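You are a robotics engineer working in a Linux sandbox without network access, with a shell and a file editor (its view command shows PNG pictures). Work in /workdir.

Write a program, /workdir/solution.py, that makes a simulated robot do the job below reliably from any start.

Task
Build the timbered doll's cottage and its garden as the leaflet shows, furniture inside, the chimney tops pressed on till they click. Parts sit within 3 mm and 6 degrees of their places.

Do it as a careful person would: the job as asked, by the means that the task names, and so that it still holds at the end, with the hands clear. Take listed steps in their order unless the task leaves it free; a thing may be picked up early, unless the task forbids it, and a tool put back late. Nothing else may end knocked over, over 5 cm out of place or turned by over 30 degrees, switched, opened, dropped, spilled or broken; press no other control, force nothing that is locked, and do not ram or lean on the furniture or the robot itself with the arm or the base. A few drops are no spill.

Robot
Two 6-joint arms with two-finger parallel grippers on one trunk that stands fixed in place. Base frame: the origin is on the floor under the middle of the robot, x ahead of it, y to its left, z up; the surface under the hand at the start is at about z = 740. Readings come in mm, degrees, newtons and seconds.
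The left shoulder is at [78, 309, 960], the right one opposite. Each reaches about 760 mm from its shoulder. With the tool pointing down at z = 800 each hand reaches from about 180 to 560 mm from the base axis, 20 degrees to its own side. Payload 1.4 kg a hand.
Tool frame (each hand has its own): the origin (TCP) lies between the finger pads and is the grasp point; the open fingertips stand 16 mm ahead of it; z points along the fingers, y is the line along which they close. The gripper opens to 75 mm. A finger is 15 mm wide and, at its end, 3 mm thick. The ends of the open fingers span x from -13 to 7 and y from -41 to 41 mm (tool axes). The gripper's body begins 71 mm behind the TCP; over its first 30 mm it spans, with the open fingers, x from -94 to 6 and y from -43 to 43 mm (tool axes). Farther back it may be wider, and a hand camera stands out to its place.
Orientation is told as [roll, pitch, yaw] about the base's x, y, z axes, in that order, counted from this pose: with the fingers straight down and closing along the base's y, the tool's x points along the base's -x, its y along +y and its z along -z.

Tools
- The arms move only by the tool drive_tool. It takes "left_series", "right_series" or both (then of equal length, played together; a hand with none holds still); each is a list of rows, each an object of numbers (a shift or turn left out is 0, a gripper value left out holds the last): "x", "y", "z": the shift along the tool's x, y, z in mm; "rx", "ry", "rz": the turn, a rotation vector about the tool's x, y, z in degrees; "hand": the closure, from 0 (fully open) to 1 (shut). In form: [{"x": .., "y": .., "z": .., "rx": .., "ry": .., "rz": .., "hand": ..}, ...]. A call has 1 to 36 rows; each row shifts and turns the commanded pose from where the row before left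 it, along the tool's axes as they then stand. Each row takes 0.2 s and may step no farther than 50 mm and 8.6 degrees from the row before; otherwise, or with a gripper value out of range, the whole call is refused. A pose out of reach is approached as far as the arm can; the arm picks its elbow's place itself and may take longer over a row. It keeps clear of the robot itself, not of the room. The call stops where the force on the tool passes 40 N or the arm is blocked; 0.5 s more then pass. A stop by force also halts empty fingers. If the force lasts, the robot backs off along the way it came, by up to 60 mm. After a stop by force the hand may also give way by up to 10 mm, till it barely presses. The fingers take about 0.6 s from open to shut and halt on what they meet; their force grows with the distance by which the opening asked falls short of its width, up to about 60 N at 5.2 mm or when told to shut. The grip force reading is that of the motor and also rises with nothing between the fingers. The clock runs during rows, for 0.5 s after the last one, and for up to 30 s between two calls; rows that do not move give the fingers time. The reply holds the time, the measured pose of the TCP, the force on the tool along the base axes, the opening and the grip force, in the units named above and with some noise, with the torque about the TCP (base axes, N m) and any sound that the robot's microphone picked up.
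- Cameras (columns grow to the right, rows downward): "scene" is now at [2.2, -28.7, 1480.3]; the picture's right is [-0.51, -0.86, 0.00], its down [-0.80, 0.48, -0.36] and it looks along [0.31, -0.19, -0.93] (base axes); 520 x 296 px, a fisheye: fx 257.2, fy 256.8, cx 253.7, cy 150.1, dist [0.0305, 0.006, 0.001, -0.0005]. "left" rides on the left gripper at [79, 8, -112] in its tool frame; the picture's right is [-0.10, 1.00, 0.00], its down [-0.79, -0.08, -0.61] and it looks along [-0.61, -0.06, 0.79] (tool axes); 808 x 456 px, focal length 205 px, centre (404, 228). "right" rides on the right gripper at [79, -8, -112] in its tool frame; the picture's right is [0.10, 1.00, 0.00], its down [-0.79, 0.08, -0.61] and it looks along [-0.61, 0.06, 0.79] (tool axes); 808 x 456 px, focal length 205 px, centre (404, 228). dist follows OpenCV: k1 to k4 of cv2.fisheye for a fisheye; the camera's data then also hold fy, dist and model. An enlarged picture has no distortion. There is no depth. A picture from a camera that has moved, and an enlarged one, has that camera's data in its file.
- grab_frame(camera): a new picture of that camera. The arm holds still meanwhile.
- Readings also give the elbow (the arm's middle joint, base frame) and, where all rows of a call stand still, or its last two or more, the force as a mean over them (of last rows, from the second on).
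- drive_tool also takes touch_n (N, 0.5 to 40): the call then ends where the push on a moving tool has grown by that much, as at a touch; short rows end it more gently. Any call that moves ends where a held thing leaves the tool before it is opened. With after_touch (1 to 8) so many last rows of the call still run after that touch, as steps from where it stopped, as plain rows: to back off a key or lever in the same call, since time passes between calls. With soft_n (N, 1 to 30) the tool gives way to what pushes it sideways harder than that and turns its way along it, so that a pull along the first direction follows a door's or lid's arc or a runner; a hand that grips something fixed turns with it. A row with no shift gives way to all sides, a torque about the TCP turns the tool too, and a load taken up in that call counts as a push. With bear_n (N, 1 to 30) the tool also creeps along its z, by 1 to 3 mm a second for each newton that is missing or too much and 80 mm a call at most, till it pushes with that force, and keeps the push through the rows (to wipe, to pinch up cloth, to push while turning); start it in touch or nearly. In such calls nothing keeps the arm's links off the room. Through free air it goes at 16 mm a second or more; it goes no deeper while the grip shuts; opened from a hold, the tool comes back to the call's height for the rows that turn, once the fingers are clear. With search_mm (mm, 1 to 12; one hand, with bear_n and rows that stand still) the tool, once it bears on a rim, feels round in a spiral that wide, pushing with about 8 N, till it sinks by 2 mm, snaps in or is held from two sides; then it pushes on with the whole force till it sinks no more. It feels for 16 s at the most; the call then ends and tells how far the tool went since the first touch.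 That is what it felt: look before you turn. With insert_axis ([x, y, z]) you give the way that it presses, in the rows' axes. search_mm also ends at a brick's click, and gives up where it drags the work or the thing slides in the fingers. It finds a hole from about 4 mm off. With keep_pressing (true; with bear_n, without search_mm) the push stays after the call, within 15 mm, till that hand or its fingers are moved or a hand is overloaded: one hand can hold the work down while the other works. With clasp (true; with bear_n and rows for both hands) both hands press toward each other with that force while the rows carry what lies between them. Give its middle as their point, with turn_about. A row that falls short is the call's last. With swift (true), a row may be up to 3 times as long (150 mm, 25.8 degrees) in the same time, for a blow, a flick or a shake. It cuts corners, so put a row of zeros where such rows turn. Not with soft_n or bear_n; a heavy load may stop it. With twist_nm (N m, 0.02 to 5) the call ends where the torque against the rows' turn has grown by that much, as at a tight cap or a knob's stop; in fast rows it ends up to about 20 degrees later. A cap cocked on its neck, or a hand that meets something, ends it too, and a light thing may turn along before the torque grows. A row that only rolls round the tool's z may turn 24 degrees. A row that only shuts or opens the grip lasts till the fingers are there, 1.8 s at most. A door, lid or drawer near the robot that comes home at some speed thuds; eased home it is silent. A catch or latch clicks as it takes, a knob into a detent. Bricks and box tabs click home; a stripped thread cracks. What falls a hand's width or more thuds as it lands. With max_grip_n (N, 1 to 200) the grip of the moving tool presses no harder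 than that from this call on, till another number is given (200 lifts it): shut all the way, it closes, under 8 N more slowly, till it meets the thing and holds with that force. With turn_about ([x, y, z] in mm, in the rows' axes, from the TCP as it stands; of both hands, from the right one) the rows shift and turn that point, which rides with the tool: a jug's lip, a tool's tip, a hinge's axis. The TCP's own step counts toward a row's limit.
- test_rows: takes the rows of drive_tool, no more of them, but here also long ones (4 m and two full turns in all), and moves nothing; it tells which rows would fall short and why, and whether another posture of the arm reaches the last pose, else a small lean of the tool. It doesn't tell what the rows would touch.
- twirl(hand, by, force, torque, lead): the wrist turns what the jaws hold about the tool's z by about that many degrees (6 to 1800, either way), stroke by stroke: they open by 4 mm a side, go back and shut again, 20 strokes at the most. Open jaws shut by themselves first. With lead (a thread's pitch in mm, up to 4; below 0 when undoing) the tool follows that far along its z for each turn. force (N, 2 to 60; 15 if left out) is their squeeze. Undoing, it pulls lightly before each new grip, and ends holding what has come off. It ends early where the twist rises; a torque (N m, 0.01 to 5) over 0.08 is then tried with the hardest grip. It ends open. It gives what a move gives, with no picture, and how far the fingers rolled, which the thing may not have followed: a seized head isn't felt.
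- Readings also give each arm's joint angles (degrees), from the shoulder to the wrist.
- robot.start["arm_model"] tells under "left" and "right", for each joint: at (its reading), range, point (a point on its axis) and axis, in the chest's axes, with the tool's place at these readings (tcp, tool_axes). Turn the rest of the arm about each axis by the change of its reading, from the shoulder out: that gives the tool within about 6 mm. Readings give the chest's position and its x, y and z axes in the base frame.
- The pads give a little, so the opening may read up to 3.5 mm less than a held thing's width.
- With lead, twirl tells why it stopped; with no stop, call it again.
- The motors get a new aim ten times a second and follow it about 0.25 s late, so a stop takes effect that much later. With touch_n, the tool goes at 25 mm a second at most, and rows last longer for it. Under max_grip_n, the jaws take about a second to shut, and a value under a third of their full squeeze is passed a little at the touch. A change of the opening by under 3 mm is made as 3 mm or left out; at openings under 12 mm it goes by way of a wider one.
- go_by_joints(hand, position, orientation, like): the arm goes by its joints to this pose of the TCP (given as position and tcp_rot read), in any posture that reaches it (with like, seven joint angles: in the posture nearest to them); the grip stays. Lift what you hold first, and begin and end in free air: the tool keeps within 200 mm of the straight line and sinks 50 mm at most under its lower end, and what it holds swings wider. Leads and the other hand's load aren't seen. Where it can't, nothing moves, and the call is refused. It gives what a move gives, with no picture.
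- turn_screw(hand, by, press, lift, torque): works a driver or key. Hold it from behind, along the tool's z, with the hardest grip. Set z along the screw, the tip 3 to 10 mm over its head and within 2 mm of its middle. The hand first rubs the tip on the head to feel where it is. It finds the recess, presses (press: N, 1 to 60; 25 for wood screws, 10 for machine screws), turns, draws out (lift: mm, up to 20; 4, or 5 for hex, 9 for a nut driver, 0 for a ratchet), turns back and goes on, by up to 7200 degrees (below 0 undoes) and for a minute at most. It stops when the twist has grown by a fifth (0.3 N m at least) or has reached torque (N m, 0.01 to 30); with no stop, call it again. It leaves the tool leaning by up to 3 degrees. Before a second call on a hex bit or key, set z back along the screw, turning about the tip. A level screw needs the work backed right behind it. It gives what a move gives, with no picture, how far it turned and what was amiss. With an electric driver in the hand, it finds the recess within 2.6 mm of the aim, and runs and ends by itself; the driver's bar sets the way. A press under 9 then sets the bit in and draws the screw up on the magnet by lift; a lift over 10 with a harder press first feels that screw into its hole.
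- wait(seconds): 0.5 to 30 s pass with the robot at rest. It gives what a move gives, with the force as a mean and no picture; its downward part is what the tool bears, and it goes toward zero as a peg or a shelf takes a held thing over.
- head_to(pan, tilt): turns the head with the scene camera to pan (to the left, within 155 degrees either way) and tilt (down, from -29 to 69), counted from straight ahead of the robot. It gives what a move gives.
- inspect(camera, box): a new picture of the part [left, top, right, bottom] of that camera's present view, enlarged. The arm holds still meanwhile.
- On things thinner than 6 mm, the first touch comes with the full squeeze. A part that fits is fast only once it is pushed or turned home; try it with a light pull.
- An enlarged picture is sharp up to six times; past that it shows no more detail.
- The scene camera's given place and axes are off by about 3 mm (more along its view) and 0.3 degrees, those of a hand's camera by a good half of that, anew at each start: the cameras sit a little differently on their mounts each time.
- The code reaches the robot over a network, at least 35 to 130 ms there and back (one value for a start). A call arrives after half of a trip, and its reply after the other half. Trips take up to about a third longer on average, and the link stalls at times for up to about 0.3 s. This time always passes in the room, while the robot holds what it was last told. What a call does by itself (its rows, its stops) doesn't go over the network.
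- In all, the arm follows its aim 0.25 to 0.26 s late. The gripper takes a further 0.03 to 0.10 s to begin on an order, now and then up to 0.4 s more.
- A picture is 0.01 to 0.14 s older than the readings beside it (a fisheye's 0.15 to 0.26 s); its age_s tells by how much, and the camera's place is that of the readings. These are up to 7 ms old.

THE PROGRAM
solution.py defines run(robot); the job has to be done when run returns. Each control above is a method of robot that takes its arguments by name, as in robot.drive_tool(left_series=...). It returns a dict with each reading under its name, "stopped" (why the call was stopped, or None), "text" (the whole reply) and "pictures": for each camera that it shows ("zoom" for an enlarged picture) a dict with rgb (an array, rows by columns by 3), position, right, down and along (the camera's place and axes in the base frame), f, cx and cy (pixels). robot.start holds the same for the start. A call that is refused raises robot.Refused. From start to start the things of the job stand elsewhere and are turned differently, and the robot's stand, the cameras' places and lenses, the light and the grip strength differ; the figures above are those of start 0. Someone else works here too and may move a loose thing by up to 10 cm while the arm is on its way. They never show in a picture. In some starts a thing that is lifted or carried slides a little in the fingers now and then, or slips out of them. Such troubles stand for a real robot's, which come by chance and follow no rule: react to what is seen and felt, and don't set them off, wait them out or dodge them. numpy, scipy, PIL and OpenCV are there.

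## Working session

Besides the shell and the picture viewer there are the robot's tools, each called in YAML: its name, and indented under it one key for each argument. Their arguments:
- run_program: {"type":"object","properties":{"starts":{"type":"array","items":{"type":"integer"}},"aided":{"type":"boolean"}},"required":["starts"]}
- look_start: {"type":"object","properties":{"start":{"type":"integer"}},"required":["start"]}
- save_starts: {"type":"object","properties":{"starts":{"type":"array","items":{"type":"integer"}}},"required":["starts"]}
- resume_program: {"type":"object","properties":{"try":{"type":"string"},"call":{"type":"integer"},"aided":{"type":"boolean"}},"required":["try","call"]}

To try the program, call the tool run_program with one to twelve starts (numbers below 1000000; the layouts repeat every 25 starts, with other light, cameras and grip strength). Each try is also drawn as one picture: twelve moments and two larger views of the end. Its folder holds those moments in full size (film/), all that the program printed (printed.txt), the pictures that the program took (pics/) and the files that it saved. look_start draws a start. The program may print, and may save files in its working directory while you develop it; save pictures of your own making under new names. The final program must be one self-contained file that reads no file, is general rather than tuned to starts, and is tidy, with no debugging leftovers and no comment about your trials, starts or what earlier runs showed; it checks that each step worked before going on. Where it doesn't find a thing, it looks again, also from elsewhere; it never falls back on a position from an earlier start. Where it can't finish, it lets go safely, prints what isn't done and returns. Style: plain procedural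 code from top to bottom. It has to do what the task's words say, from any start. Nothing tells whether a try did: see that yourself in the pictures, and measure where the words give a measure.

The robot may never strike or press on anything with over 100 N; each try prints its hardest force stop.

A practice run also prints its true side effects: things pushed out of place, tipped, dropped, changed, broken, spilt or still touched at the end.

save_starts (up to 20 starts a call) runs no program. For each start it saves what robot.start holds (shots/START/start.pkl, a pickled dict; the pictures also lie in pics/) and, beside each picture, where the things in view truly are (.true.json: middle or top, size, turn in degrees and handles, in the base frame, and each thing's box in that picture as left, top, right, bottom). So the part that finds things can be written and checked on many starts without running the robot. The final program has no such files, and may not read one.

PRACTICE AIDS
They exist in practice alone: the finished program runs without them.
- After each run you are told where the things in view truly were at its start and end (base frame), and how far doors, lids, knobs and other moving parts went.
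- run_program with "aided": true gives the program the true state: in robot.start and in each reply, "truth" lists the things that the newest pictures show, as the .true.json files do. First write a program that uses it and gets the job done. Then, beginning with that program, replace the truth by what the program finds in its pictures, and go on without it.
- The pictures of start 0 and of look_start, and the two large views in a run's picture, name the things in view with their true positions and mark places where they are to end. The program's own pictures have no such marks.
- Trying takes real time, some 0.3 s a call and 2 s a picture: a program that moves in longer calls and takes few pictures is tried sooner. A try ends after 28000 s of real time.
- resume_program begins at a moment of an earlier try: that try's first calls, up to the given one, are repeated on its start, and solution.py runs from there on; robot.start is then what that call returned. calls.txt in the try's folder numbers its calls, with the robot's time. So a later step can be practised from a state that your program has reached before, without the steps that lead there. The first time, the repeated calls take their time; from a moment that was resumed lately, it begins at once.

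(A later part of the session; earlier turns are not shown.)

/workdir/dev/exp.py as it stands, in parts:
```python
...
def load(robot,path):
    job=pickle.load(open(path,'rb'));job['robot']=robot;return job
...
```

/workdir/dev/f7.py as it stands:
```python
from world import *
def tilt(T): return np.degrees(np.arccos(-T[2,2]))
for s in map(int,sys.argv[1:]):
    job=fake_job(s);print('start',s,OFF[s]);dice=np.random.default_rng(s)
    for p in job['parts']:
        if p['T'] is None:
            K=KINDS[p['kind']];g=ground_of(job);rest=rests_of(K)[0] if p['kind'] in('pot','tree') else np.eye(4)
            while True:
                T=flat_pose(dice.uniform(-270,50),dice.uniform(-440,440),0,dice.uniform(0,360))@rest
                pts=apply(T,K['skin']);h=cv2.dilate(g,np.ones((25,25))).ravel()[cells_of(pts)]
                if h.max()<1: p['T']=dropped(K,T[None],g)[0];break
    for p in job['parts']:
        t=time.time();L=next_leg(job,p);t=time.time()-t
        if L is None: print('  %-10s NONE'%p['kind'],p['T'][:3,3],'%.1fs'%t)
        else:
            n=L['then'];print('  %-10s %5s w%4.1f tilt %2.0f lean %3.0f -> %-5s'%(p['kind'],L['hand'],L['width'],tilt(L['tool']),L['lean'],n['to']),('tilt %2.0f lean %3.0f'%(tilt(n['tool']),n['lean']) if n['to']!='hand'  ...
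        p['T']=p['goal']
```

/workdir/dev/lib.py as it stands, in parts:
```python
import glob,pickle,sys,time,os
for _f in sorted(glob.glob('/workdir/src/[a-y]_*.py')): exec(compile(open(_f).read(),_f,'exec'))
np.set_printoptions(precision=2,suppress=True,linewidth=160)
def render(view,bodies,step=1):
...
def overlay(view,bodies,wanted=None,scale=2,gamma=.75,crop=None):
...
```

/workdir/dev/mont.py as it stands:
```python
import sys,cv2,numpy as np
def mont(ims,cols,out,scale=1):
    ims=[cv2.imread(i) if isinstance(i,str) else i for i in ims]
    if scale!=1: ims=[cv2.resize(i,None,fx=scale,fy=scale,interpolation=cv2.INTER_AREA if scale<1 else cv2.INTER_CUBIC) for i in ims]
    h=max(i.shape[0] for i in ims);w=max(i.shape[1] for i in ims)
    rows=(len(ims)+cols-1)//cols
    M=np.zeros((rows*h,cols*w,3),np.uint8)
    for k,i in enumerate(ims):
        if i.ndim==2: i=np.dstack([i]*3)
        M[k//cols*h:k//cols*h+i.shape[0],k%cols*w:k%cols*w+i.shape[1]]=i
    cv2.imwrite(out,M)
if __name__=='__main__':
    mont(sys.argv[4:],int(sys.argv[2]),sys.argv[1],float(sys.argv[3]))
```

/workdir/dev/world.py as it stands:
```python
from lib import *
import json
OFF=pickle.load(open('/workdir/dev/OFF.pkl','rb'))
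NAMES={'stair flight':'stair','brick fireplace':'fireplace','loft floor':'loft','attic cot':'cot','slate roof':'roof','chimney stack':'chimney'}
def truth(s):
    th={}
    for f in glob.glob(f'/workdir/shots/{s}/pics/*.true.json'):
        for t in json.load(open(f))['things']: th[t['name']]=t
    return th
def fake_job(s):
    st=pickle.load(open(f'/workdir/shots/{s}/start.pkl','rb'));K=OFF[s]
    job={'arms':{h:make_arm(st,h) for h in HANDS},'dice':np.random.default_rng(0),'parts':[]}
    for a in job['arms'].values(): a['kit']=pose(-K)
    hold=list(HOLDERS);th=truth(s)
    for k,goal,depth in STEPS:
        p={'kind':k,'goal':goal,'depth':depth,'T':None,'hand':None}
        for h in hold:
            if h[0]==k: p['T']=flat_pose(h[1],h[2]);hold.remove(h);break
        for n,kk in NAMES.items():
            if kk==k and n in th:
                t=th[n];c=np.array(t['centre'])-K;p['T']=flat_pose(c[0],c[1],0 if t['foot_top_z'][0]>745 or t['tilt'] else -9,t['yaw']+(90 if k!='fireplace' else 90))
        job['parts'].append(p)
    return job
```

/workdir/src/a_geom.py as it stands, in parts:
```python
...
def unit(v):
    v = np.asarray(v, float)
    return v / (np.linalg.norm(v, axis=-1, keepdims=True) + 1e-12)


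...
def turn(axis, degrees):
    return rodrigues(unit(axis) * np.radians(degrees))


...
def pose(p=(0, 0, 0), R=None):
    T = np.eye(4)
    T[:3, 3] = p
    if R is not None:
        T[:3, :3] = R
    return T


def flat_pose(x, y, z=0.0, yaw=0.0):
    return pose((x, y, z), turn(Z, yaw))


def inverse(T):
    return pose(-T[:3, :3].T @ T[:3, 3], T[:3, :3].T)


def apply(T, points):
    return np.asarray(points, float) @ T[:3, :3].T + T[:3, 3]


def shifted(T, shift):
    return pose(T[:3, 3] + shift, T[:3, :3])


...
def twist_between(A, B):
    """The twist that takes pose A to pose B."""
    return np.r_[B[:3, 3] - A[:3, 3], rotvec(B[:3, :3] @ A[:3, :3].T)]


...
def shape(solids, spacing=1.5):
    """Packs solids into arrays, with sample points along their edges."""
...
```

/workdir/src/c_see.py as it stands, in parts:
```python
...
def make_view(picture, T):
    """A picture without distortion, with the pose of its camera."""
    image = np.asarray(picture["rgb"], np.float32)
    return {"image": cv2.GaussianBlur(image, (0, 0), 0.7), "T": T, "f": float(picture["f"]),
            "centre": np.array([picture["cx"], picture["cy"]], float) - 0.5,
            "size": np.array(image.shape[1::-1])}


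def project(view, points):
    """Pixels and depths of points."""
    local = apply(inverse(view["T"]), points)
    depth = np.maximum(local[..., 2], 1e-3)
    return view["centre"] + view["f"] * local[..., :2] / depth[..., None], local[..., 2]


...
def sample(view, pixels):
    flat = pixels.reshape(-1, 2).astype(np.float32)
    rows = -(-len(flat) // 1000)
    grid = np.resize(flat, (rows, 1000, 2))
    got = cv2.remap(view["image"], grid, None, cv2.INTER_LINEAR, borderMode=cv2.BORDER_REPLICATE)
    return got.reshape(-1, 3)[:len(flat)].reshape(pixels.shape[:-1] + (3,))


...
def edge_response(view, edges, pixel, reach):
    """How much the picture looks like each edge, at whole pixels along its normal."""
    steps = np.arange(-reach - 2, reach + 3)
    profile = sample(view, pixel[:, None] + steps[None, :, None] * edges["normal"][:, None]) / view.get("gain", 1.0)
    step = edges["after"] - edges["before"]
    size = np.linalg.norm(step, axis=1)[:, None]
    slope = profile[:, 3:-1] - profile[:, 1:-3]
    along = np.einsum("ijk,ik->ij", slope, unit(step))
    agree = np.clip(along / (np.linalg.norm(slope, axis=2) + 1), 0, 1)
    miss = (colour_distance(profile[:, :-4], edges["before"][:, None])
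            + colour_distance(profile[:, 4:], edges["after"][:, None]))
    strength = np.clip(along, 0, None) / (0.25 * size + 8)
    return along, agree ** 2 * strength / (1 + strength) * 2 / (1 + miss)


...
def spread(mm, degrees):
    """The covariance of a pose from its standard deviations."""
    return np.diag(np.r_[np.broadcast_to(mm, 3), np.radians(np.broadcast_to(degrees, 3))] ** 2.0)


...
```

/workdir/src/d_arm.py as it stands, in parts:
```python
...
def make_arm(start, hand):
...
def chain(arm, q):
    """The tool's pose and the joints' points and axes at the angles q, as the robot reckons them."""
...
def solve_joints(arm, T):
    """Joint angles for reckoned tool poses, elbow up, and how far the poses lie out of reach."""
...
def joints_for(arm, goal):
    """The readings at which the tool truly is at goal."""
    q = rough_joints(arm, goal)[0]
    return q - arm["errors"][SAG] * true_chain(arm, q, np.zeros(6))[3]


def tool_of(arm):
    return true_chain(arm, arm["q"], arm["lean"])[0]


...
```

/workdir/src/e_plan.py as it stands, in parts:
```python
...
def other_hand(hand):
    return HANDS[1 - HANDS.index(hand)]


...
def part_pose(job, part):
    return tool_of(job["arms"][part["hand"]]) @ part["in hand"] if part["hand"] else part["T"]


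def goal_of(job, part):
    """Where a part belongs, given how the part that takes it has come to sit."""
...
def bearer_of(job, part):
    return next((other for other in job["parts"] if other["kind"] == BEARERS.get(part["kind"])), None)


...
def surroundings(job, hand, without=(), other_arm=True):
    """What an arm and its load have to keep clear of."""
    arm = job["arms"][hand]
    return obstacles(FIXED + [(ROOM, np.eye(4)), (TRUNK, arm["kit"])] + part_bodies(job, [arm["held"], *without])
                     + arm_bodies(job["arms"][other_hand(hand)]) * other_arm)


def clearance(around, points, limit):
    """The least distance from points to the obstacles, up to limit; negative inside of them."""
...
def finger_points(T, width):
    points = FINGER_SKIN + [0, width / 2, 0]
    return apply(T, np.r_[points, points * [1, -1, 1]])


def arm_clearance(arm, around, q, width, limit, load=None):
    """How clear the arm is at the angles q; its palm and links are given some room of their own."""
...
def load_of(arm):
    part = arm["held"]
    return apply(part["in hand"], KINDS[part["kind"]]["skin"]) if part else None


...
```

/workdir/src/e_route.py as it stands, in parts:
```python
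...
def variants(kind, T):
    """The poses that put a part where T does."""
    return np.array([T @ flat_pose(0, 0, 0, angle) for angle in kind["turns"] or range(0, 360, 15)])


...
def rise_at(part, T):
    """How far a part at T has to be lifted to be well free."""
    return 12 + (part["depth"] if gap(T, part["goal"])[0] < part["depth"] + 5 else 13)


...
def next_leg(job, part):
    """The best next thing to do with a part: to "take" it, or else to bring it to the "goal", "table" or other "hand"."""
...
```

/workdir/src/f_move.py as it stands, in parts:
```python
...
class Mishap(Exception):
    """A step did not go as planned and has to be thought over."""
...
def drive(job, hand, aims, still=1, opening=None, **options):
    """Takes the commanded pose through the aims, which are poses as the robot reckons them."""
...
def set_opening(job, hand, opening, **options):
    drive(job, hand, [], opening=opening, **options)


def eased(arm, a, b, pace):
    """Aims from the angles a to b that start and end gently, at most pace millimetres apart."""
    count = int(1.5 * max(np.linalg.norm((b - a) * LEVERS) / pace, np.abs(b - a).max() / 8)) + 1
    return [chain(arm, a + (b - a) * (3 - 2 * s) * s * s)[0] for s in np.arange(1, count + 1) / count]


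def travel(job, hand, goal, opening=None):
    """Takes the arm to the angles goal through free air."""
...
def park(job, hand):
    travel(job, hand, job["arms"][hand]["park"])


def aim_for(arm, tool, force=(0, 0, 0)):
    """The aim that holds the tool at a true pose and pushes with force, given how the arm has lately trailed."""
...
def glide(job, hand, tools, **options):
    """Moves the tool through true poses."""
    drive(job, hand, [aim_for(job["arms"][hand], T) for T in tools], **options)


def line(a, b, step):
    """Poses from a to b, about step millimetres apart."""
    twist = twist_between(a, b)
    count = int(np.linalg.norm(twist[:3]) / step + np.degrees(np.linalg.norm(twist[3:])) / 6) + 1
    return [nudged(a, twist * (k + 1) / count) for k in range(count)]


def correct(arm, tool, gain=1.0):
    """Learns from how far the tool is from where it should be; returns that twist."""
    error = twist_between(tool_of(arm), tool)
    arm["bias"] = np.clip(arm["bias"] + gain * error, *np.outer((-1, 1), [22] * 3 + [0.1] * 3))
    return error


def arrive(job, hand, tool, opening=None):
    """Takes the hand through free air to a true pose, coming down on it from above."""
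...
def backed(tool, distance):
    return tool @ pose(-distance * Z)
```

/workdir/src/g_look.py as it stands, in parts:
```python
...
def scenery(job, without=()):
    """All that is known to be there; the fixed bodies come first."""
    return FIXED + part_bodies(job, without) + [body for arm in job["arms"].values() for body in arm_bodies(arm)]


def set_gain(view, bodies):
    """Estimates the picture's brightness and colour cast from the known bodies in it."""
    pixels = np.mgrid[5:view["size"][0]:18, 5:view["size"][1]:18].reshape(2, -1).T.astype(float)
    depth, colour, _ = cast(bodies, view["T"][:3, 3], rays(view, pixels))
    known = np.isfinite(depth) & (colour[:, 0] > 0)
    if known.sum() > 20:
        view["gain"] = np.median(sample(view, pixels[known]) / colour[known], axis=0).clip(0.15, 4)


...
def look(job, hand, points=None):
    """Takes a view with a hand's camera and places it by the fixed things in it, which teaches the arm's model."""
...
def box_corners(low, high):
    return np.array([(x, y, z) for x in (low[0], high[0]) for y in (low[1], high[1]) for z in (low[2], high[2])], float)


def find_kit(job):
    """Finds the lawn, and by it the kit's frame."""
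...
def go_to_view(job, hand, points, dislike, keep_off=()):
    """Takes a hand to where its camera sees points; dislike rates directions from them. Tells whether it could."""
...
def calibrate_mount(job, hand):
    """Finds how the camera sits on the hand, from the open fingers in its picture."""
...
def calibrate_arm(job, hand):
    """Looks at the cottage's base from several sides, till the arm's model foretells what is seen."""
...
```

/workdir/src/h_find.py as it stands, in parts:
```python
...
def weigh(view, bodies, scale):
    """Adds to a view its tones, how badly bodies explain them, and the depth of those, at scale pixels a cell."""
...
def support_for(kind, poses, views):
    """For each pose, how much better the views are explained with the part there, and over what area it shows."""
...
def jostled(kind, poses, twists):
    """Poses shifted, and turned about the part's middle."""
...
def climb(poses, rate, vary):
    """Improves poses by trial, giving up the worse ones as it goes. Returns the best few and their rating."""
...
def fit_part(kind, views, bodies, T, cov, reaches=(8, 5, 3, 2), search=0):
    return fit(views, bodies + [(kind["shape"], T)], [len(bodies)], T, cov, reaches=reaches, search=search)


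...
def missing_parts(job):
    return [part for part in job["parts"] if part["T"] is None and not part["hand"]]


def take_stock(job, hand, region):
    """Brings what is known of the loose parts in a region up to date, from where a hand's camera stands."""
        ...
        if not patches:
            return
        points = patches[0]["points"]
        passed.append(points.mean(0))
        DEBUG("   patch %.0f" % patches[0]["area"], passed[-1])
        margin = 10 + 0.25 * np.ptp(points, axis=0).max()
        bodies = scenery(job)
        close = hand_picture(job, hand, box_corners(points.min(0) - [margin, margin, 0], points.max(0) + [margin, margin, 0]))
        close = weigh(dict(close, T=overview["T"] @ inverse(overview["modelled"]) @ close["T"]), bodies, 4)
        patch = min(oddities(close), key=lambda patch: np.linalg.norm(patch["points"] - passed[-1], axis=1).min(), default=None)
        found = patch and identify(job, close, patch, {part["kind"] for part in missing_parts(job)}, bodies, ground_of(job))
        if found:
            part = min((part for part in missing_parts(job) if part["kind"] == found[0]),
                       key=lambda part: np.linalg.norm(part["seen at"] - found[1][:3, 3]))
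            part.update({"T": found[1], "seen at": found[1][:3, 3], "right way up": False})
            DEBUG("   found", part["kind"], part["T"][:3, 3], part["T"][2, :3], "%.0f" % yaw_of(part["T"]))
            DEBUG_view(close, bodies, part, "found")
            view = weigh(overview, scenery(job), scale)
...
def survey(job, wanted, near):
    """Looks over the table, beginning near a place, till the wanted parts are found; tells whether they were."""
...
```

```bash
cd /workdir && python3 - <<'E'
p='/workdir/src/h_find.py';s=open(p).read()
s=s.replace('''        close = weigh(dict(close, T=overview["T"] @ inverse(overview["modelled"]) @ close["T"]), bodies, 4)
''','''        close["T"] = overview["T"]
        exposure = np.median(sample(close, project(close, points)[0]) / (sample(overview, project(overview, points)[0]) + 1e-3))
        close = weigh(dict(close, gain=overview["gain"] * exposure), bodies, 4)
''')
s=s.replace('view.get("gain", 1.0)','view["gain"]')
open(p,'w').write(s)
p='/workdir/src/c_see.py';s=open(p).read()
s=s.replace('view.get("gain", 1.0)','view["gain"]').replace('''"size": np.array(image.shape[1::-1])}''','''"size": np.array(image.shape[1::-1]), "gain": np.ones(3)}''')
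open(p,'w').write(s)
E
cat > src/i_work.py <<'E'


# ---------------------------------------------------------------------------
# Taking, passing and fitting parts
# ---------------------------------------------------------------------------

def corners_of(kind, T, margin=4.0):
    return apply(T, box_corners(kind["shape"]["low"].min(0) - margin, kind["shape"]["high"].max(0) + margin))


def nearest_variant(kind, T, like):
    """The pose that puts a part where T does and is most like the pose like."""
    if not kind["turns"]:
        R = T[:3, :3].T @ like[:3, :3]
        return T @ flat_pose(0, 0, 0, np.degrees(np.arctan2(R[1, 0] - R[0, 1], R[0, 0] + R[1, 1])))
    return min(variants(kind, T), key=lambda variant: gap(variant, like)[1])


def foot_errors(kind, T, goal):
    """How far the corners of a part's underside are beside their places at the most, and how far above them."""
    points = kind["shape"]["points"]
    foot = box_corners(points[points[:, 2] < 3].min(0), points[points[:, 2] < 3].max(0)) * [1, 1, 0] * bool(kind["turns"])
    errors = apply(T, foot) - apply(goal, foot)
    return np.linalg.norm(errors[:, :2], axis=1).max(), errors[:, 2].max()


def opening_for(job, part, hand, tool, width):
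    """How wide the fingers may be opened around a part without meeting anything."""
    around = surroundings(job, hand, [part])
    rooms = {extra: clearance(around, finger_points(tool, width + extra), 3) for extra in (12, 9, 6)}
    return next(width + extra for extra, room in rooms.items() if room > rooms[6] - 0.3)


def holds(job, part):
    return job["arms"][part["hand"]]["width"] > max(part["width"] - 4.5, 0.6)


def note_held(job, part, hand, leg):
    job["arms"][hand]["held"] = part
    part.update({"hand": hand, "T": None, "in hand": inverse(leg["G"]), "width": leg["width"], "pad": leg["pad"],
                 "expected": leg["expected"]})


def note_free(job, part, T):
    part.update({"seen at": part_pose(job, part)[:3, 3], "T": T})
    job["arms"][part["hand"]]["held"], part["hand"] = None, None


def close_on(job, hand, tool, width):
    """Slides the open fingers over a part to the true pose tool, and shuts them; tells whether they hold it."""
    arm = job["arms"][hand]
    glide(job, hand, line(tool_of(arm), backed(tool, 18), 6))
    correct(arm, backed(tool, 18))
    for run_up in (18, 8, 8):
        glide(job, hand, [backed(tool, run_up)] + line(backed(tool, run_up), tool, 4))
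        error = correct(arm, tool, 0.8)
        DEBUG("   close_on", error[:3], np.degrees(error[3:]))
        if np.linalg.norm(error[:3]) < 1.3:
            break
    set_opening(job, hand, 0)
    DEBUG("   grip", arm["width"], width, job["reply"][hand + "_grasp_force"])
    return max(width - 4.5, 0.6) < arm["width"] < width + 2


def lift(job, hand, rise):
    """Raises the tool straight up, and then further from the shoulder."""
    arm, tool = job["arms"][hand], tool_of(job["arms"][hand])
    aims = [aim_for(arm, T) for T in line(tool, shifted(tool, (rise + 6) * Z), 7)]
    q = solve_joints(arm, aims[-1])[0]
    drive(job, hand, aims + eased(arm, q, q - [0, 3.5, 0, 0, 0, 0], 30), still=0)


def withdraw(job, hand, opening):
    """Opens the fingers and draws them back."""
    tool = tool_of(job["arms"][hand])
    set_opening(job, hand, opening)
    glide(job, hand, line(tool, shifted(backed(tool, BACK_OFF), 6 * Z), 7))


def take(job, part, leg):
    """Picks a part up, unless a last look shows that it does not lie as was thought."""
    hand, kind, thought = leg["hand"], KINDS[part["kind"]], part["T"]
    park(job, other_hand(hand))
    opening = opening_for(job, part, hand, leg["tool"], leg["width"])
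    arrive(job, hand, backed(leg["tool"], BACK_OFF), opening)
    take_stock(job, hand, corners_of(kind, thought, 90))
    if part["T"] is not thought:
        return
    view, bodies = look(job, hand, corners_of(kind, thought, 8)), scenery(job, [part])
    T, _, found = fit_part(kind, [view], bodies, thought, spread((2.5, 2.5, 0.6), (1.5, 1.5, 4)), (16, 10, 6, 3))
    part["T"] = T if found > 0.4 else None
    DEBUG("   last look %.2f" % found, twist_between(thought, T)[:3], np.degrees(twist_between(thought, T)[3:]))
    DEBUG_view(view, bodies, dict(part, T=T), "take")
    if part["T"] is None or gap(T, thought)[0] > 5 or gap(T, thought)[1] > 8:
        return
    if not close_on(job, hand, T @ inverse(thought) @ leg["tool"], leg["width"]):
        withdraw(job, hand, opening)
        return
    note_held(job, part, hand, leg)
    lift(job, hand, rise_at(part, T))


def find_in_hand(job, part, views, bodies):
    """Where a part that has slid or turned between the pads may be now."""
    kind, tool, dice = KINDS[part["kind"]], tool_of(job["arms"][part["hand"]]), job["dice"]
    views = [weigh(view, bodies, 4) for view in views]

    def vary(trials, step):
        slide = dice.normal(0, step, (len(trials), 3))
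        return jostled(kind, trials, np.c_[4 * slide[:, :2] @ tool[:3, [0, 2]].T, 0.2 * slide[:, 2:] * tool[:3, 1]])

    seeds = vary(np.tile(part_pose(job, part), (1500, 1, 1)), 2.5)
    return climb(seeds, lambda trials: support_for(kind, trials, views)[0], vary)[0][0]


def measure_held(job, part, hands, points=np.zeros((0, 3))):
    """Finds how a held part sits in the hand, from views that also take in points; returns the views."""
    kind, T = KINDS[part["kind"]], part_pose(job, part)
    if not holds(job, part):
        raise Mishap(f"the {part['kind']} has slipped out")
    views, bodies = [look(job, hand, np.r_[corners_of(kind, T), points]) for hand in hands], scenery(job, [part])
    seen, cov, found = fit_part(kind, views, bodies, T, spread(2, 2), (14, 8, 5, 3, 2))
    if found < 0.55:
        views = [look(job, hand, np.r_[corners_of(kind, T, 25), points]) for hand in hands]
        again = fit_part(kind, views, bodies, find_in_hand(job, part, views, bodies), spread(2, 3), (14, 8, 5, 3, 2))
        DEBUG("   searched in hand %.2f -> %.2f" % (found, again[2]))
        seen, cov, found = max((seen, cov, found), again, key=lambda result: result[2])
    DEBUG("   held %.2f" % found, ["%.2f" % v["found"] for v in views], twist_between(T, seen)[:3], np.degrees(twist_between(T, seen)[3:]), "sd", np.sqrt(np.diag(cov))[:3])
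    DEBUG_view(views, bodies, dict(part, T=seen), "held")
    if found < 0.3:
        raise Mishap(f"the {part['kind']} cannot be made out in the hand")
    part["in hand"] = inverse(tool_of(job["arms"][part["hand"]])) @ seen
    return views


def let_go(job, part):
    hand = part["hand"]
    opening = opening_for(job, part, hand, tool_of(job["arms"][hand]), part["width"])
    note_free(job, part, part_pose(job, part))
    withdraw(job, hand, opening)


def set_down(job, part, leg):
    """Puts a held part on the mat, to be taken anew."""
    hand = part["hand"]
    arm = job["arms"][hand]
    park(job, other_hand(hand))
    arrive(job, hand, shifted(leg["tool"], 18 * Z))
    measure_held(job, part, [hand])
    tool = leg["T"] @ inverse(part["in hand"])
    if gap(tool, leg["tool"])[0] > 6 or gap(tool, leg["tool"])[1] > 8:
        return
    glide(job, hand, line(shifted(tool, 18 * Z), shifted(tool, 6 * Z), 4))
    correct(arm, shifted(tool, 6 * Z))
    drive(job, hand, [aim_for(arm, T) for T in line(shifted(tool, 6 * Z), tool, 3)] + [aim_for(arm, tool, -3 * Z)])
    let_go(job, part)
    part["T"] = leg["T"]
    lift(job, hand, 0)


def hand_over(job, part, leg):
    """Passes a held part to the other hand."""
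    giver, taker = part["hand"], other_hand(part["hand"])
    thought, width = part["in hand"], part["width"]
    park(job, taker)
    travel(job, giver, joints_for(job["arms"][giver], leg["T"] @ inverse(thought)))
    grip = leg["turn"] @ leg["G"]
    travel(job, taker, joints_for(job["arms"][taker], backed(part_pose(job, part) @ grip, 65)), leg["width"] + 12)
    glide(job, taker, line(tool_of(job["arms"][taker]), backed(part_pose(job, part) @ grip, 45), 5))
    correct(job["arms"][taker], backed(part_pose(job, part) @ grip, 45))
    measure_held(job, part, [taker, giver])
    if gap(thought, part["in hand"])[0] > 4 or gap(thought, part["in hand"])[1] > 6:
        return
    if not close_on(job, taker, part_pose(job, part) @ grip, leg["width"]):
        withdraw(job, taker, leg["width"] + 12)
        return
    job["arms"][giver]["held"] = None
    note_held(job, part, taker, leg)
    withdraw(job, giver, width + 12)
    glide(job, giver, line(tool_of(job["arms"][giver]), backed(tool_of(job["arms"][giver]), 30), 15), still=0)
    park(job, giver)


def call_watcher(job, part, points):
    """Brings the free hand's camera to see points from another side than the holding hand's; returns the hands that see."""
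    hand, helper = part["hand"], other_hand(part["hand"])
    own = unit(((tool_of(job["arms"][hand]) @ job["arms"][hand]["mount"])[:3, 3] - points.mean(0)) * [1, 1, 0])
    hands = [hand] + [helper] * go_to_view(job, helper, points, lambda sides: 4 * (sides @ own) ** 2 + 2.5 * sides[:, 2] ** 2)
    for seeing in hands:
        look(job, seeing)
    return hands


def measure_bearer(job, part, views):
    bearer = bearer_of(job, part)
    if bearer:
        T, _, found = fit_part(KINDS[bearer["kind"]], views, scenery(job, [bearer]), bearer["T"], spread(0.8, 0.5), (8, 5, 3, 2))
        DEBUG("   bearer %.2f" % found, twist_between(bearer["goal"], T)[:3], np.degrees(twist_between(bearer["goal"], T)[3:]))
        bearer["T"] = T if found > 0.4 else bearer["T"]


def fit_in(job, part, leg):
    """Lowers a held part into its place, guided by the cameras, and lets it go."""
    hand, kind, depth = part["hand"], KINDS[part["kind"]], part["depth"]
    arm, lean = job["arms"][hand], turn(np.cross(leg["tool"][:3, 1], Z), leg["lean"])

    def place(sunk):
        goal = nearest_variant(kind, goal_of(job, part), leg["T"])
        return pose(goal[:3, 3] + (depth - sunk) * Z, lean @ goal[:3, :3])

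    def tool(sunk):
        return place(sunk) @ inverse(part["in hand"])

    def measure():
        measure_bearer(job, part, measure_held(job, part, hands, mouth))

    def errors(sunk):
        return foot_errors(kind, part_pose(job, part), place(sunk))

    def lower(start, end, newtons):
        aims = [aim_for(arm, T) for T in line(tool(start), tool(end), 3)]
        drive(job, hand, aims + [aim_for(arm, tool(end), -Z * newtons * share) for share in (0.5, 1)])
        DEBUG("   lowered to", end, "errors %.2f %.2f" % errors(end), arm["force"])

    park(job, other_hand(hand))
    planned, mouth = tool(0), corners_of(kind, place(0), 6) * [1, 1, 0] + (place(0)[2, 3] + 2) * Z
    arrive(job, hand, tool(-15))
    hands = call_watcher(job, part, np.r_[mouth, corners_of(kind, place(-4), 0)])
    measure()
    if gap(planned, tool(0))[0] > 6 or gap(planned, tool(0))[1] > 7:
        return
    first = min(leg["sunk"], 8)
    for attempt in range(12):
        for _ in range(4):
            glide(job, hand, [tool(-height) for height in (16, 12, 9, 6, 4)])
            correct(arm, tool(-4), 0.7)
            DEBUG("   hover %.2f %.2f" % errors(-4))
            if errors(-4)[0] < 0.4 + 0.05 * attempt and abs(errors(-4)[1]) < 2.5:
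                break
        measure()
        DEBUG("   aligned %.2f %.2f" % errors(-4))
        if errors(-4)[0] < 0.5 + 0.07 * attempt:
            lower(-4, first, 4)
            measure()
            DEBUG("   entered %.2f %.2f" % errors(first))
            if errors(first)[1] < (first - 2.5 if leg["lean"] or part["kind"] in CLICKING else 1.3 + 0.25 * (first - 3)):
                break
    else:
        lift(job, hand, 15)
        raise Mishap(f"the {part['kind']} does not go in")
    if leg["sunk"] > first:
        lower(first, leg["sunk"], 4)
    clicks = job["clicks"]
    for newtons in (8, 13, 18, 23, 28, 33) if part["kind"] in CLICKING else ():
        drive(job, hand, [aim_for(arm, tool(depth), -Z * newtons)], still=2)
        DEBUG("   pushed", newtons, "errors %.2f %.2f" % errors(depth), arm["force"], job["clicks"])
        if job["clicks"] > clicks:
            break
    glide(job, hand, [tool(leg["sunk"])])
    let_go(job, part)
    if leg["sunk"] < depth:
        part["T"] = nearest_variant(kind, goal_of(job, part), leg["T"])
    check_placed(job, part, hands)
    lift(job, hand, 0)


def check_placed(job, part, hands):
    """Measures how a part that was let go sits, and marks it done if that is well."""
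    kind, bodies = KINDS[part["kind"]], scenery(job, [part])
    views = [look(job, hand, corners_of(kind, part["T"], 8)) for hand in hands]
    T, _, found = fit_part(kind, views, bodies, part["T"], spread(2, 2), (14, 8, 5, 3, 2))
    off, angle = gap(T, nearest_variant(kind, goal_of(job, part), T))
    DEBUG("   placed %.2f off %.2f angle %.2f" % (found, off, angle), T[:3, 3] - part["goal"][:3, 3])
    DEBUG_view(views, bodies, dict(part, T=T), "placed")
    part["T"] = T if found > 0.35 else None
    part["done"] = found > 0.35 and off < 2 and angle < 3.5
E
cat > src/y_run.py <<'E'


# ---------------------------------------------------------------------------
# The job
# ---------------------------------------------------------------------------

def new_job(robot):
    job = {"robot": robot, "arms": {hand: make_arm(robot.start, hand) for hand in HANDS}, "parts": [], "clicks": 0,
           "dice": np.random.default_rng(0), "eye": np.eye(4), "kit": pose((520, 0, 749))}
    holders = list(HOLDERS)
    for name, goal, depth in STEPS:
        holder = next((holder for holder in holders if holder[0] == name), None)
        job["parts"].append({"kind": name, "goal": goal, "depth": depth, "hand": None, "done": False, "seen at": np.zeros(3),
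                             "T": flat_pose(*holders.pop(holders.index(holder))[1:3]) if holder else None})
    for arm, side in zip(job["arms"].values(), (1, -1)):
        arm["kit"] = inverse(job["kit"])
        arm["park"] = solve_joints(arm, pose((200, 420 * side, 980), turn(Z, 30 * side) @ DOWN))[0]
    return job


def get_bearings(job):
    """Finds the kit, learns the arms' errors and finds the loose parts."""
    for hand, arm in job["arms"].items():
        drive(job, hand, eased(arm, arm["q"], arm["park"], 70))
    find_kit(job)
    for hand in HANDS:
        calibrate_mount(job, hand)
        calibrate_arm(job, hand)
        park(job, hand)
    DEBUG_save(job, "calibrated")


def recover(job):
    """After a mishap: notes what has slipped from the fingers and frees the hands."""
    for hand, arm in job["arms"].items():
        if arm["held"] and not holds(job, arm["held"]):
            note_free(job, arm["held"], None)
        if arm_clearance(arm, surroundings(job, hand), arm["q"], arm["width"], 10, load_of(arm)) < 5:
            lift(job, hand, 15)


def build_in(job, part):
    """Gets one part into its place; tells whether that worked."""
    for _ in range(30):
        try:
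            if part["T"] is None and not part["hand"] and not survey(job, [part], part["seen at"]):
                return False
            leg = next_leg(job, part)
            DEBUG_leg(job, part, leg)
            if leg is None:
                return False
            {"take": take, "table": set_down, "hand": hand_over, "goal": fit_in}[leg["to"]](job, part, leg)
            if part["done"]:
                return True
        except Mishap as mishap:
            print(f"{part['kind']}: {mishap}")
            DEBUG("   MISHAP", mishap)
            recover(job)
    return False


def build(job):
    survey(job, missing_parts(job), (0, 500))
    DEBUG_save(job, "surveyed")
    for part in job["parts"]:
        if not part["done"]:
            if not build_in(job, part):
                print("Not done:", ", ".join(part["kind"] for part in job["parts"] if not part["done"]))
                break
            DEBUG_save(job, part["kind"])
    for hand in HANDS:
        park(job, hand)


def run(robot):
    job = new_job(robot)
    get_bearings(job)
    build(job)
E
cat > dev/debug.py <<'E'
# executed inside lib's namespace
STATE={'calls':0,'job':None,'log':None,'t0':time.time(),'pics':True}
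class Counting:
    def __init__(s,r): s.r=r;s.start=r.start;s.Refused=r.Refused
    def __getattr__(s,n):
        f=getattr(s.r,n)
        def g(*a,**k):
            STATE['calls']+=1;return f(*a,**k)
        return g
def DEBUG(*a):
    if STATE['log'] is None: print(*a);return
    print('%4d'%STATE['calls'],*a,file=STATE['log'],flush=True)
def DEBUG_call(job,hand,n):
    r=job['reply'];a=job['arms'][hand]
    extra=[l for l in r['text'].split('\n') if not l.startswith(('clock','left','right','chest','head'))]
    if extra or r['stopped']: DEBUG('   REPLY',hand,r['stopped'],extra)
    if STATE['log']: print(STATE['calls'],r['clock'],hand,n,tool_of(a)[:3,3],'q',a['q'],'lag',twist_between(chain(a,a['q'])[0],a['aim'])[:3],'F',a['force'],'w',a['width'],file=STATE['moves'],flush=True)
def DEBUG_view(views,bodies,part,tag):
    if not STATE['pics'] or STATE['log'] is None: return
    views=views if isinstance(views,list) else [views];B=bodies+[(KINDS[part['kind']]['shape'],part['T'])]
    os.makedirs('dbg',exist_ok=True)
    cv2.imwrite('dbg/%04d_%s_%s.jpg'%(STATE['calls'],part['kind'].replace(' ',''),tag),np.hstack([overlay(v,B,[len(bodies)],scale=1) for v in views]))
def DEBUG_save(job,tag):
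    if STATE['log'] is None: return
    DEBUG('SAVED',tag,'clock %.0f real %.0f cpu %.0f'%(job['reply']['clock'],time.time()-STATE['t0'],time.process_time()))
    pickle.dump({k:v for k,v in job.items() if k not in('robot','ground','overview')},open('job%d.pkl'%STATE['calls'],'wb'))
    if STATE.get('stop')==tag: raise SystemExit
def DEBUG_leg(job,part,L):
    tl=lambda T:np.degrees(np.arccos(-T[2,2]))
    if L is None: DEBUG(part['kind'],'NO LEG');return
    n=L.get('then',L)
    DEBUG(part['kind'],L['to'],('%s w%.1f tilt %.0f lean %.0f total %.1f at %s then %s'%(L['hand'],L['width'],tl(L['tool']),L['lean'],L['total'],part['T'][:3,3].round(),n['to']) if L['to']=='take' else ''),
      ('tilt %.0f lean %.0f cost %.1f sunk %s'%(tl(n['tool']),n['lean'],n['cost'],n.get('sunk')) if n['to']!='hand' else ''))
    if L['to']!='take': DEBUG_save(job,'held')
def dev_run(robot,resume=None,stop=None,body=None):
    STATE.update(log=open('log.txt','w'),moves=open('moves.txt','w'),stop=stop,t0=time.time());robot=Counting(robot)
    try:
        if resume and robot.start['clock']>1:
            c=[f for f in glob.glob('/workdir/runs/*/job*.pkl') if any(('/%03d_'%r) in f for r in resume)]
            for f in c:
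                job=pickle.load(open(f,'rb'))
                if abs(job['reply']['clock']-robot.start['clock'])<.6 and np.abs(np.array(job['reply']['left_position'])-robot.start['left_position']).max()<1: break
            else: raise Exception('no job for clock %s'%robot.start['clock'])
            STATE['calls']=int(f.split('job')[-1][:-4]);job['robot']=robot;DEBUG('resumed',f)
        else:
            job=new_job(robot);get_bearings(job)
        (body or build)(job)
    except SystemExit: pass
    DEBUG('END cpu %.0f real %.0f'%(time.process_time(),time.time()-STATE['t0']))
E
python3 - <<'E'
p='/workdir/dev/lib.py';s=open(p).read()
s+="exec(compile(open('/workdir/dev/debug.py').read(),'/workdir/dev/debug.py','exec'))\n"
s=s.replace("import glob,pickle,sys,time,os","import glob,pickle,sys,time,os\nfor _k in('OMP','OPENBLAS','MKL'): os.environ[_k+'_NUM_THREADS']='1'")
s=s.replace("np.set_printoptions","cv2.setNumThreads(1);np.set_printoptions")
open(p,'w').write(s)
E
cat > solution.py <<'E'
import sys; sys.path.insert(0,'/workdir/dev')
from lib import *
def run(robot): dev_run(robot,stop='fireplace')
E
sed -i "s/'hand':None}/'hand':None,'done':False}/" dev/world.py; python3 dev/f7.py 0 | head -10
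```

```text
start 0 [594.35 -80.   749.  ]
  stair       left w18.0 tilt  0 lean   0 -> table tilt  0 lean   0 total 12.4 (0.5 -inf) 1.1s [-190.  406.]
  fireplace   left w16.0 tilt  0 lean   0 -> table tilt  0 lean   0 total 7.3 (0.4 -inf) 1.1s [-80. 384.]
  long wall   left w 4.0 tilt 62 lean  18 -> goal  tilt 62 lean  18 total 22.0 (3.3 10.2) 0.9s [ 34. 232.]
  side wall  right w 4.0 tilt 40 lean  -6 -> goal  tilt 40 lean   0 total 6.1 (1.2 0.6) 0.7s [-70. 200.]
  side wall   left w 4.0 tilt 40 lean   0 -> goal  tilt 40 lean   0 total 2.2 (0.8 0.8) 0.1s [-18. 200.]
  door        left w 4.0 tilt 60 lean   6 -> goal  tilt 60 lean   0 total 9.6 (1.0 2.9) 0.6s [-18. 320.]
  window      left w 4.0 tilt 60 lean   0 -> goal  tilt 60 lean   3 total 9.1 (1.1 6.1) 0.7s [-70. 320.]
  window     right w 4.0 tilt 50 lean   0 -> goal  tilt 50 lean   0 total 3.2 (0.9 1.3) 0.2s [-122.  182.]
  loft       right w 5.0 tilt 30 lean   0 -> goal  tilt 30 lean   0 total 1.2 (0.5 0.3) 1.4s [-202.  235.]
```

run_program:
  starts: [5]

```text
start 5: the program ran to its end; ended at 623 s after 471 calls; force stops 0; side effects: none; picture: runs/022_start5/film.png
truly, at the start (base frame, mm): long wall panel middle [478.0, 152.0, 778.0], turned -90.0 degrees; red door panel middle [426.0, 240.0, 778.0], turned -90.0 degrees; side wall panel middle [374.0, 120.0, 778.0], turned -90.0 degrees; window panel middle [374.0, 240.0, 778.0], turned -90.0 degrees; side wall panel middle [426.0, 120.0, 778.0], turned -90.0 degrees; window panel middle [322.0, 102.0, 778.0], turned -90.0 degrees; brick fireplace middle [425.0, 192.0, 772.0], turned -99.0 degrees; stair flight middle [463.0, 276.0, 773.0], turned -37.0 degrees; loft floor middle [233.0, 110.0, 763.0], turned 76.0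 degrees; gable panel middle [318.0, -295.0, 774.0], turned -90.0 degrees; gable panel middle [370.0, -295.0, 774.0], turned -90.0 degrees; attic cot middle [387.0, -447.0, 757.0], turned 106.0 degrees; slate roof middle [450.0, -330.0, 788.0], turned -90.0 degrees; chimney stack middle [271.0, -416.0, 764.0], turned -54.0 degrees; picket fence middle [288.0, -25.0, 763.0], turned -90.0 degrees; picket fence middle [288.0, -135.0, 763.0], turned -90.0 degrees
truly, at the end (base frame, mm): long wall panel middle [478.0, 152.0, 778.0], turned -90.0 degrees; red door panel middle [426.0, 240.0, 778.0], turned -90.0 degrees; side wall panel middle [374.0, 120.0, 778.0], turned -90.0 degrees; window panel middle [374.0, 240.0, 778.0], turned -90.0 degrees; side wall panel middle [426.0, 120.0, 778.0], turned -90.0 degrees; window panel middle [322.0, 102.0, 778.0], turned -90.0 degrees; brick fireplace middle [425.0, 192.0, 772.0], turned -99.0 degrees; stair flight middle [463.0, 276.0, 773.0], turned -37.0 degrees; loft floor middle [233.0, 110.0, 763.0], turned 76.0 degrees; gable panel middle [318.0, -295.0, 774.0], turned -90.0 degrees; gable panel middle [370.0, -295.0, 774.0], turned -90.0 degrees; attic cot middle [387.0, -447.0, 757.0], turned 106.0 degrees; slate roof middle [450.0, -330.0, 788.0], turned -90.0 degrees; chimney stack middle [271.0, -416.0, 764.0], turned -54.0 degrees; picket fence middle [288.0, -25.0, 763.0], turned -90.0 degrees; picket fence middle [288.0, -135.0, 763.0], turned -90.0 degrees
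Not done: stair, fireplace, long wall, side wall, side wall, door, window, window, loft, cot, gable, gable, roof, chimney, pot, pot, barrel, tree, fence, fence
```

```bash
cd /workdir && cut -c1-200 runs/022_start5/log.txt | head -90; ls runs/022_start5/dbg | head -30
```

```text
  46 SAVED calibrated clock 92 real 49 cpu 12
  48    patch 1468 [ 23.84 356.75  -0.  ]
  49        stair 1428 1046 q 1.25 shown 0.85 found 0.75 [ 18.95 355.53  -0.01] [ 0. -0.  1.]
  49        stair 1428 155 q 0.13 shown 0.95 found 0.21 [ 18.83 355.61  -0.  ] [-0.  0.  1.]
  49        stair 1300 1247 q 1.27 shown 1.00 found 0.41 [  0.61 367.75  26.27] [-0.02 -1.   -0.09]
  49        stair 1300 530 q 0.45 shown 0.88 found 0.32 [  0.07 367.07  26.13] [ 0.06  0.99 -0.09]
  49    found stair [ 18.95 355.53  -0.01] [ 0. -0.  1.] 53
  49    patch 457 [-230.21  267.77    0.  ]
  50        cot 313 224 q 1.29 shown 0.21 found 0.48 [-220.23  260.2    14.66] [ 0.01  0.12 -0.99]
  50        cot 313 251 q 1.39 shown 0.22 found 0.52 [-220.22  260.2    14.66] [-0.01 -0.12 -0.99]
  50        cot 299 261 q 1.25 shown 0.24 found 0.17 [-222.84  262.49   17.58] [ 0.03  0.39 -0.92]
  50        cot 299 110 q 0.48 shown 0.28 found 0.12 [-222.7   262.38   17.6 ] [-0.06 -0.39 -0.92]
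  50        cot 296 270 q 1.78 shown 0.20 found 0.51 [-230.46  255.44   15.6 ] [-0.12  0.25 -0.96]
  50        cot 296 164 q 0.78 shown 0.25 found 0.08 [-230.96  256.08   15.57] [ 0.12 -0.2  -0.97]
  50    patch 106 [-70.4  330.91  57.6 ]
  53    gone door [-18.4 320.    0. ]
  53    patch 15732 [-212.25  192.51   -0.72]
  54        loft 18863 17928 q 1.52 shown 0.85 found 0.88 [-211.48  190.1    -0.67] [-0.  0.  1.]
  54        loft 18863 15257 q 1.29 shown 0.83 found 0.56 [-211.4   190.07   -0.07] [ 0. -0.  1.]
  54    found loft [-211.48  190.1    -0.67] [-0.  0.  1.] 166
  54    patch 1252 [-11.48 277.34   0.  ]
  55        fireplace 1448 1347 q 1.42 shown 1.00 found 0.64 [-19.51 272.04  -0.23] [-0.    0.01  1.  ]
  55    found fireplace [-19.51 272.04  -0.23] [-0.    0.01  1.  ] 171
  58    patch 338 [-273.22   17.42   -9.  ]
  59        pot 362 342 q 1.86 shown 1.05 found 0.41 [-272.34    9.31   -2.77] [0.09 1.   0.  ]
  59        pot 362 312 q 1.84 shown 1.00 found 0.53 [-268.78   23.71   -2.4 ] [ 0.09 -1.   -0.02]
  59    found pot [-268.78   23.71   -2.4 ] [ 0.09 -1.   -0.02] 165
  59    patch 265 [-99.72 -50.82  13.5 ]
  60    patch 193 [-99.71  42.48  13.5 ]
  63    patch 17641 [   0.36 -243.12   -0.  ]
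  64        roof 28346 25917 q 1.88 shown 0.82 found 0.75 [   4.2  -250.13    3.24] [0. 0. 1.]
  64        roof 28346 25089 q 1.80 shown 0.86 found 0.57 [   4.09 -250.21    3.45] [-0.  0.  1.]
  64    found roof [   4.2  -250.13    3.24] [0. 0. 1.] -0
  64    patch 1504 [-165.27 -267.69    0.  ]
  65        tree 2270 2139 q 1.91 shown 0.99 found 0.75 [-167.81 -218.9     3.08] [-0.96  0.16  0.24]
  65        tree 2270 -1542 q -1.34 shown 1.02 found 0.04 [-161.36 -287.91   20.25] [-0.95 -0.17 -0.25]
  65        tree 2221 2070 q 1.90 shown 1.00 found 0.57 [-163.96 -217.44   26.88] [ 0.92 -0.36 -0.17]
  65        tree 2221 -1446 q -1.29 shown 1.08 found 0.03 [-162.34 -287.15   11.64] [0.9  0.37 0.22]
  65    found tree [-167.81 -218.9     3.08] [-0.96  0.16  0.24] -49
  65    patch 645 [ -57.33 -367.64   -0.  ]
  66        cot 1422 1339 q 1.71 shown 1.00 found 0.73 [ -57.65 -366.8    -0.  ] [-0. -0.  1.]
  66        cot 1422 479 q 0.63 shown 1.00 found 0.37 [ -57.53 -367.14    0.  ] [0. 0. 1.]
  66    found cot [ -57.65 -366.8    -0.  ] [-0. -0.  1.] -164
  66    patch 569 [-172.34 -342.53   -0.  ]
  67        chimney 953 670 q 0.71 shown 1.00 found 0.77 [-173.59 -335.79   -0.03] [0. 0. 1.]
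  67    found chimney [-173.59 -335.79   -0.03] [0. 0. 1.] 36
  67    patch 481 [-186.99 -181.71   -0.  ]
  68        barrel 790 734 q 1.74 shown 1.00 found 0.54 [-182.4  -180.7     0.26] [-0.01 -0.01  1.  ]
  68        barrel 790 674 q 1.66 shown 1.00 found 0.53 [-182.66 -180.88   25.19] [-0.01  0.01 -1.  ]
  68    found barrel [-182.4  -180.7     0.26] [-0.01 -0.01  1.  ] -172
  68    patch 278 [-179.25 -211.62    0.  ]
  69        pot 377 381 q 2.04 shown 1.00 found 0.50 [-184.58 -213.49    7.21] [0.24 0.97 0.01]
  69        pot 377 364 q 1.93 shown 1.00 found 0.37 [-171.49 -207.12    5.79] [ 0.24 -0.97  0.01]
  69    found pot [-184.58 -213.49    7.21] [0.24 0.97 0.01] 116
  69 SAVED surveyed clock 129 real 94 cpu 39
  69 stair take left w18.0 tilt 20 lean 0 total 0.9 at [ 19. 356.  -0.] then goal tilt 20 lean 0 cost 0.2 sunk 4
  74    patch 3755 [  30.92 -250.05    2.13]
  75    patch 348 [-110.78  -72.53   11.85]
  76    patch 164 [-51.91 -71.61  13.5 ]
  77    patch 71 [-122.64  183.99   57.6 ]
  79    last look 0.25 [ 0.02  0.16 -0.04] [-0.2  -0.12 -0.39]
  81    patch 3974 [-76.14 544.94  -9.  ]
  82    patch 1068 [ 23.18 357.7   -0.  ]
  83        stair 1473 1448 q 1.33 shown 1.00 found 0.59 [ -0.93 369.6   27.75] [ 0.03 -0.99 -0.15]
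  83        stair 1473 29 q 0.02 shown 1.00 found 0.18 [ -0.81 369.4   27.67] [-0.03  0.99 -0.15]
  83        stair 1432 1149 q 1.37 shown 1.00 found 0.76 [ 18.5  355.56  -0.01] [-0.  0.  1.]
  83        stair 1432 97 q 0.08 shown 1.00 found 0.22 [ 18.45 355.6   -0.  ] [0. 0. 1.]
  83    found stair [ 18.5  355.56  -0.01] [-0.  0.  1.] 53
  83    patch 84 [ -7.8  301.95   6.96]
  84    patch 80 [-13.9  283.19   0.  ]
  85 stair take left w18.0 tilt 20 lean 0 total 0.9 at [ 18. 356.  -0.] then goal tilt 20 lean 0 cost 0.2 sunk 4
  89    patch 3548 [  33.53 -261.82    1.09]
  90    patch 208 [-111.29  -81.27   11.25]
  91    patch 78 [-11.19 306.81  10.52]
  92        door 243 108 q 0.16 shown 1.09 found 0.29 [-17.1  313.74  13.  ] [0. 0. 1.]
  93    last look 0.23 [ 0.05  0.58 -0.01] [ 0.3  -0.15 -0.13]
  95    patch 1075 [ 22.82 357.81  -0.  ]
  96        stair 1494 1409 q 1.29 shown 1.00 found 0.60 [ -0.99 369.19  27.69] [ 0.04 -0.99 -0.16]
  96        stair 1494 -47 q -0.04 shown 1.00 found 0.21 [ -0.91 369.11  27.79] [-0.04  0.99 -0.14]
  96        stair 1383 1159 q 1.38 shown 1.00 found 0.76 [ 18.45 355.57  -0.01] [-0.  0.  1.]
  96        stair 1383 11 q 0.01 shown 1.00 found 0.22 [ 18.36 355.64  -0.  ] [0. 0. 1.]
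  96    found stair [ 18.45 355.57  -0.01] [-0.  0.  1.] 53
  96    patch 101 [-13.36 283.23  -0.  ]
  97 stair take left w18.0 tilt 20 lean 0 total 0.9 at [ 18. 356.  -0.] then goal tilt 20 lean 0 cost 0.2 sunk 4
 101    patch 3311 [  33.06 -263.91    1.06]
 102        door 4 -47 q -0.69 shown 0.04 found 0.09 [  -9.4  -236.01   89.44] [-0.01  1.    0.01]
 102    patch 200 [-110.67  -66.56   12.45]
 104    last look 0.33 [-0.07  0.05  0.05] [-0.15 -0.08 -0.35]
 106    patch 1064 [ 23.15 357.62  -0.  ]
 107        stair 1506 1401 q 1.29 shown 1.00 found 0.60 [ -1.24 369.57  28.29] [ 0.03 -0.99 -0.16]
0049_stair_found.jpg
0054_loft_found.jpg
0055_fireplace_found.jpg
0059_pot_found.jpg
0064_roof_found.jpg
0065_tree_found.jpg
0066_cot_found.jpg
0067_chimney_found.jpg
0068_barrel_found.jpg
0069_pot_found.jpg
0079_stair_take.jpg
0083_stair_found.jpg
0093_stair_take.jpg
0096_stair_found.jpg
0104_stair_take.jpg
0107_stair_found.jpg
0117_stair_take.jpg
0120_stair_found.jpg
0128_stair_take.jpg
0131_stair_found.jpg
0140_stair_take.jpg
0143_stair_found.jpg
0152_stair_take.jpg
0155_stair_found.jpg
0167_stair_take.jpg
0170_stair_found.jpg
0179_stair_take.jpg
0182_stair_found.jpg
0196_stair_take.jpg
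0199_stair_found.jpg
```

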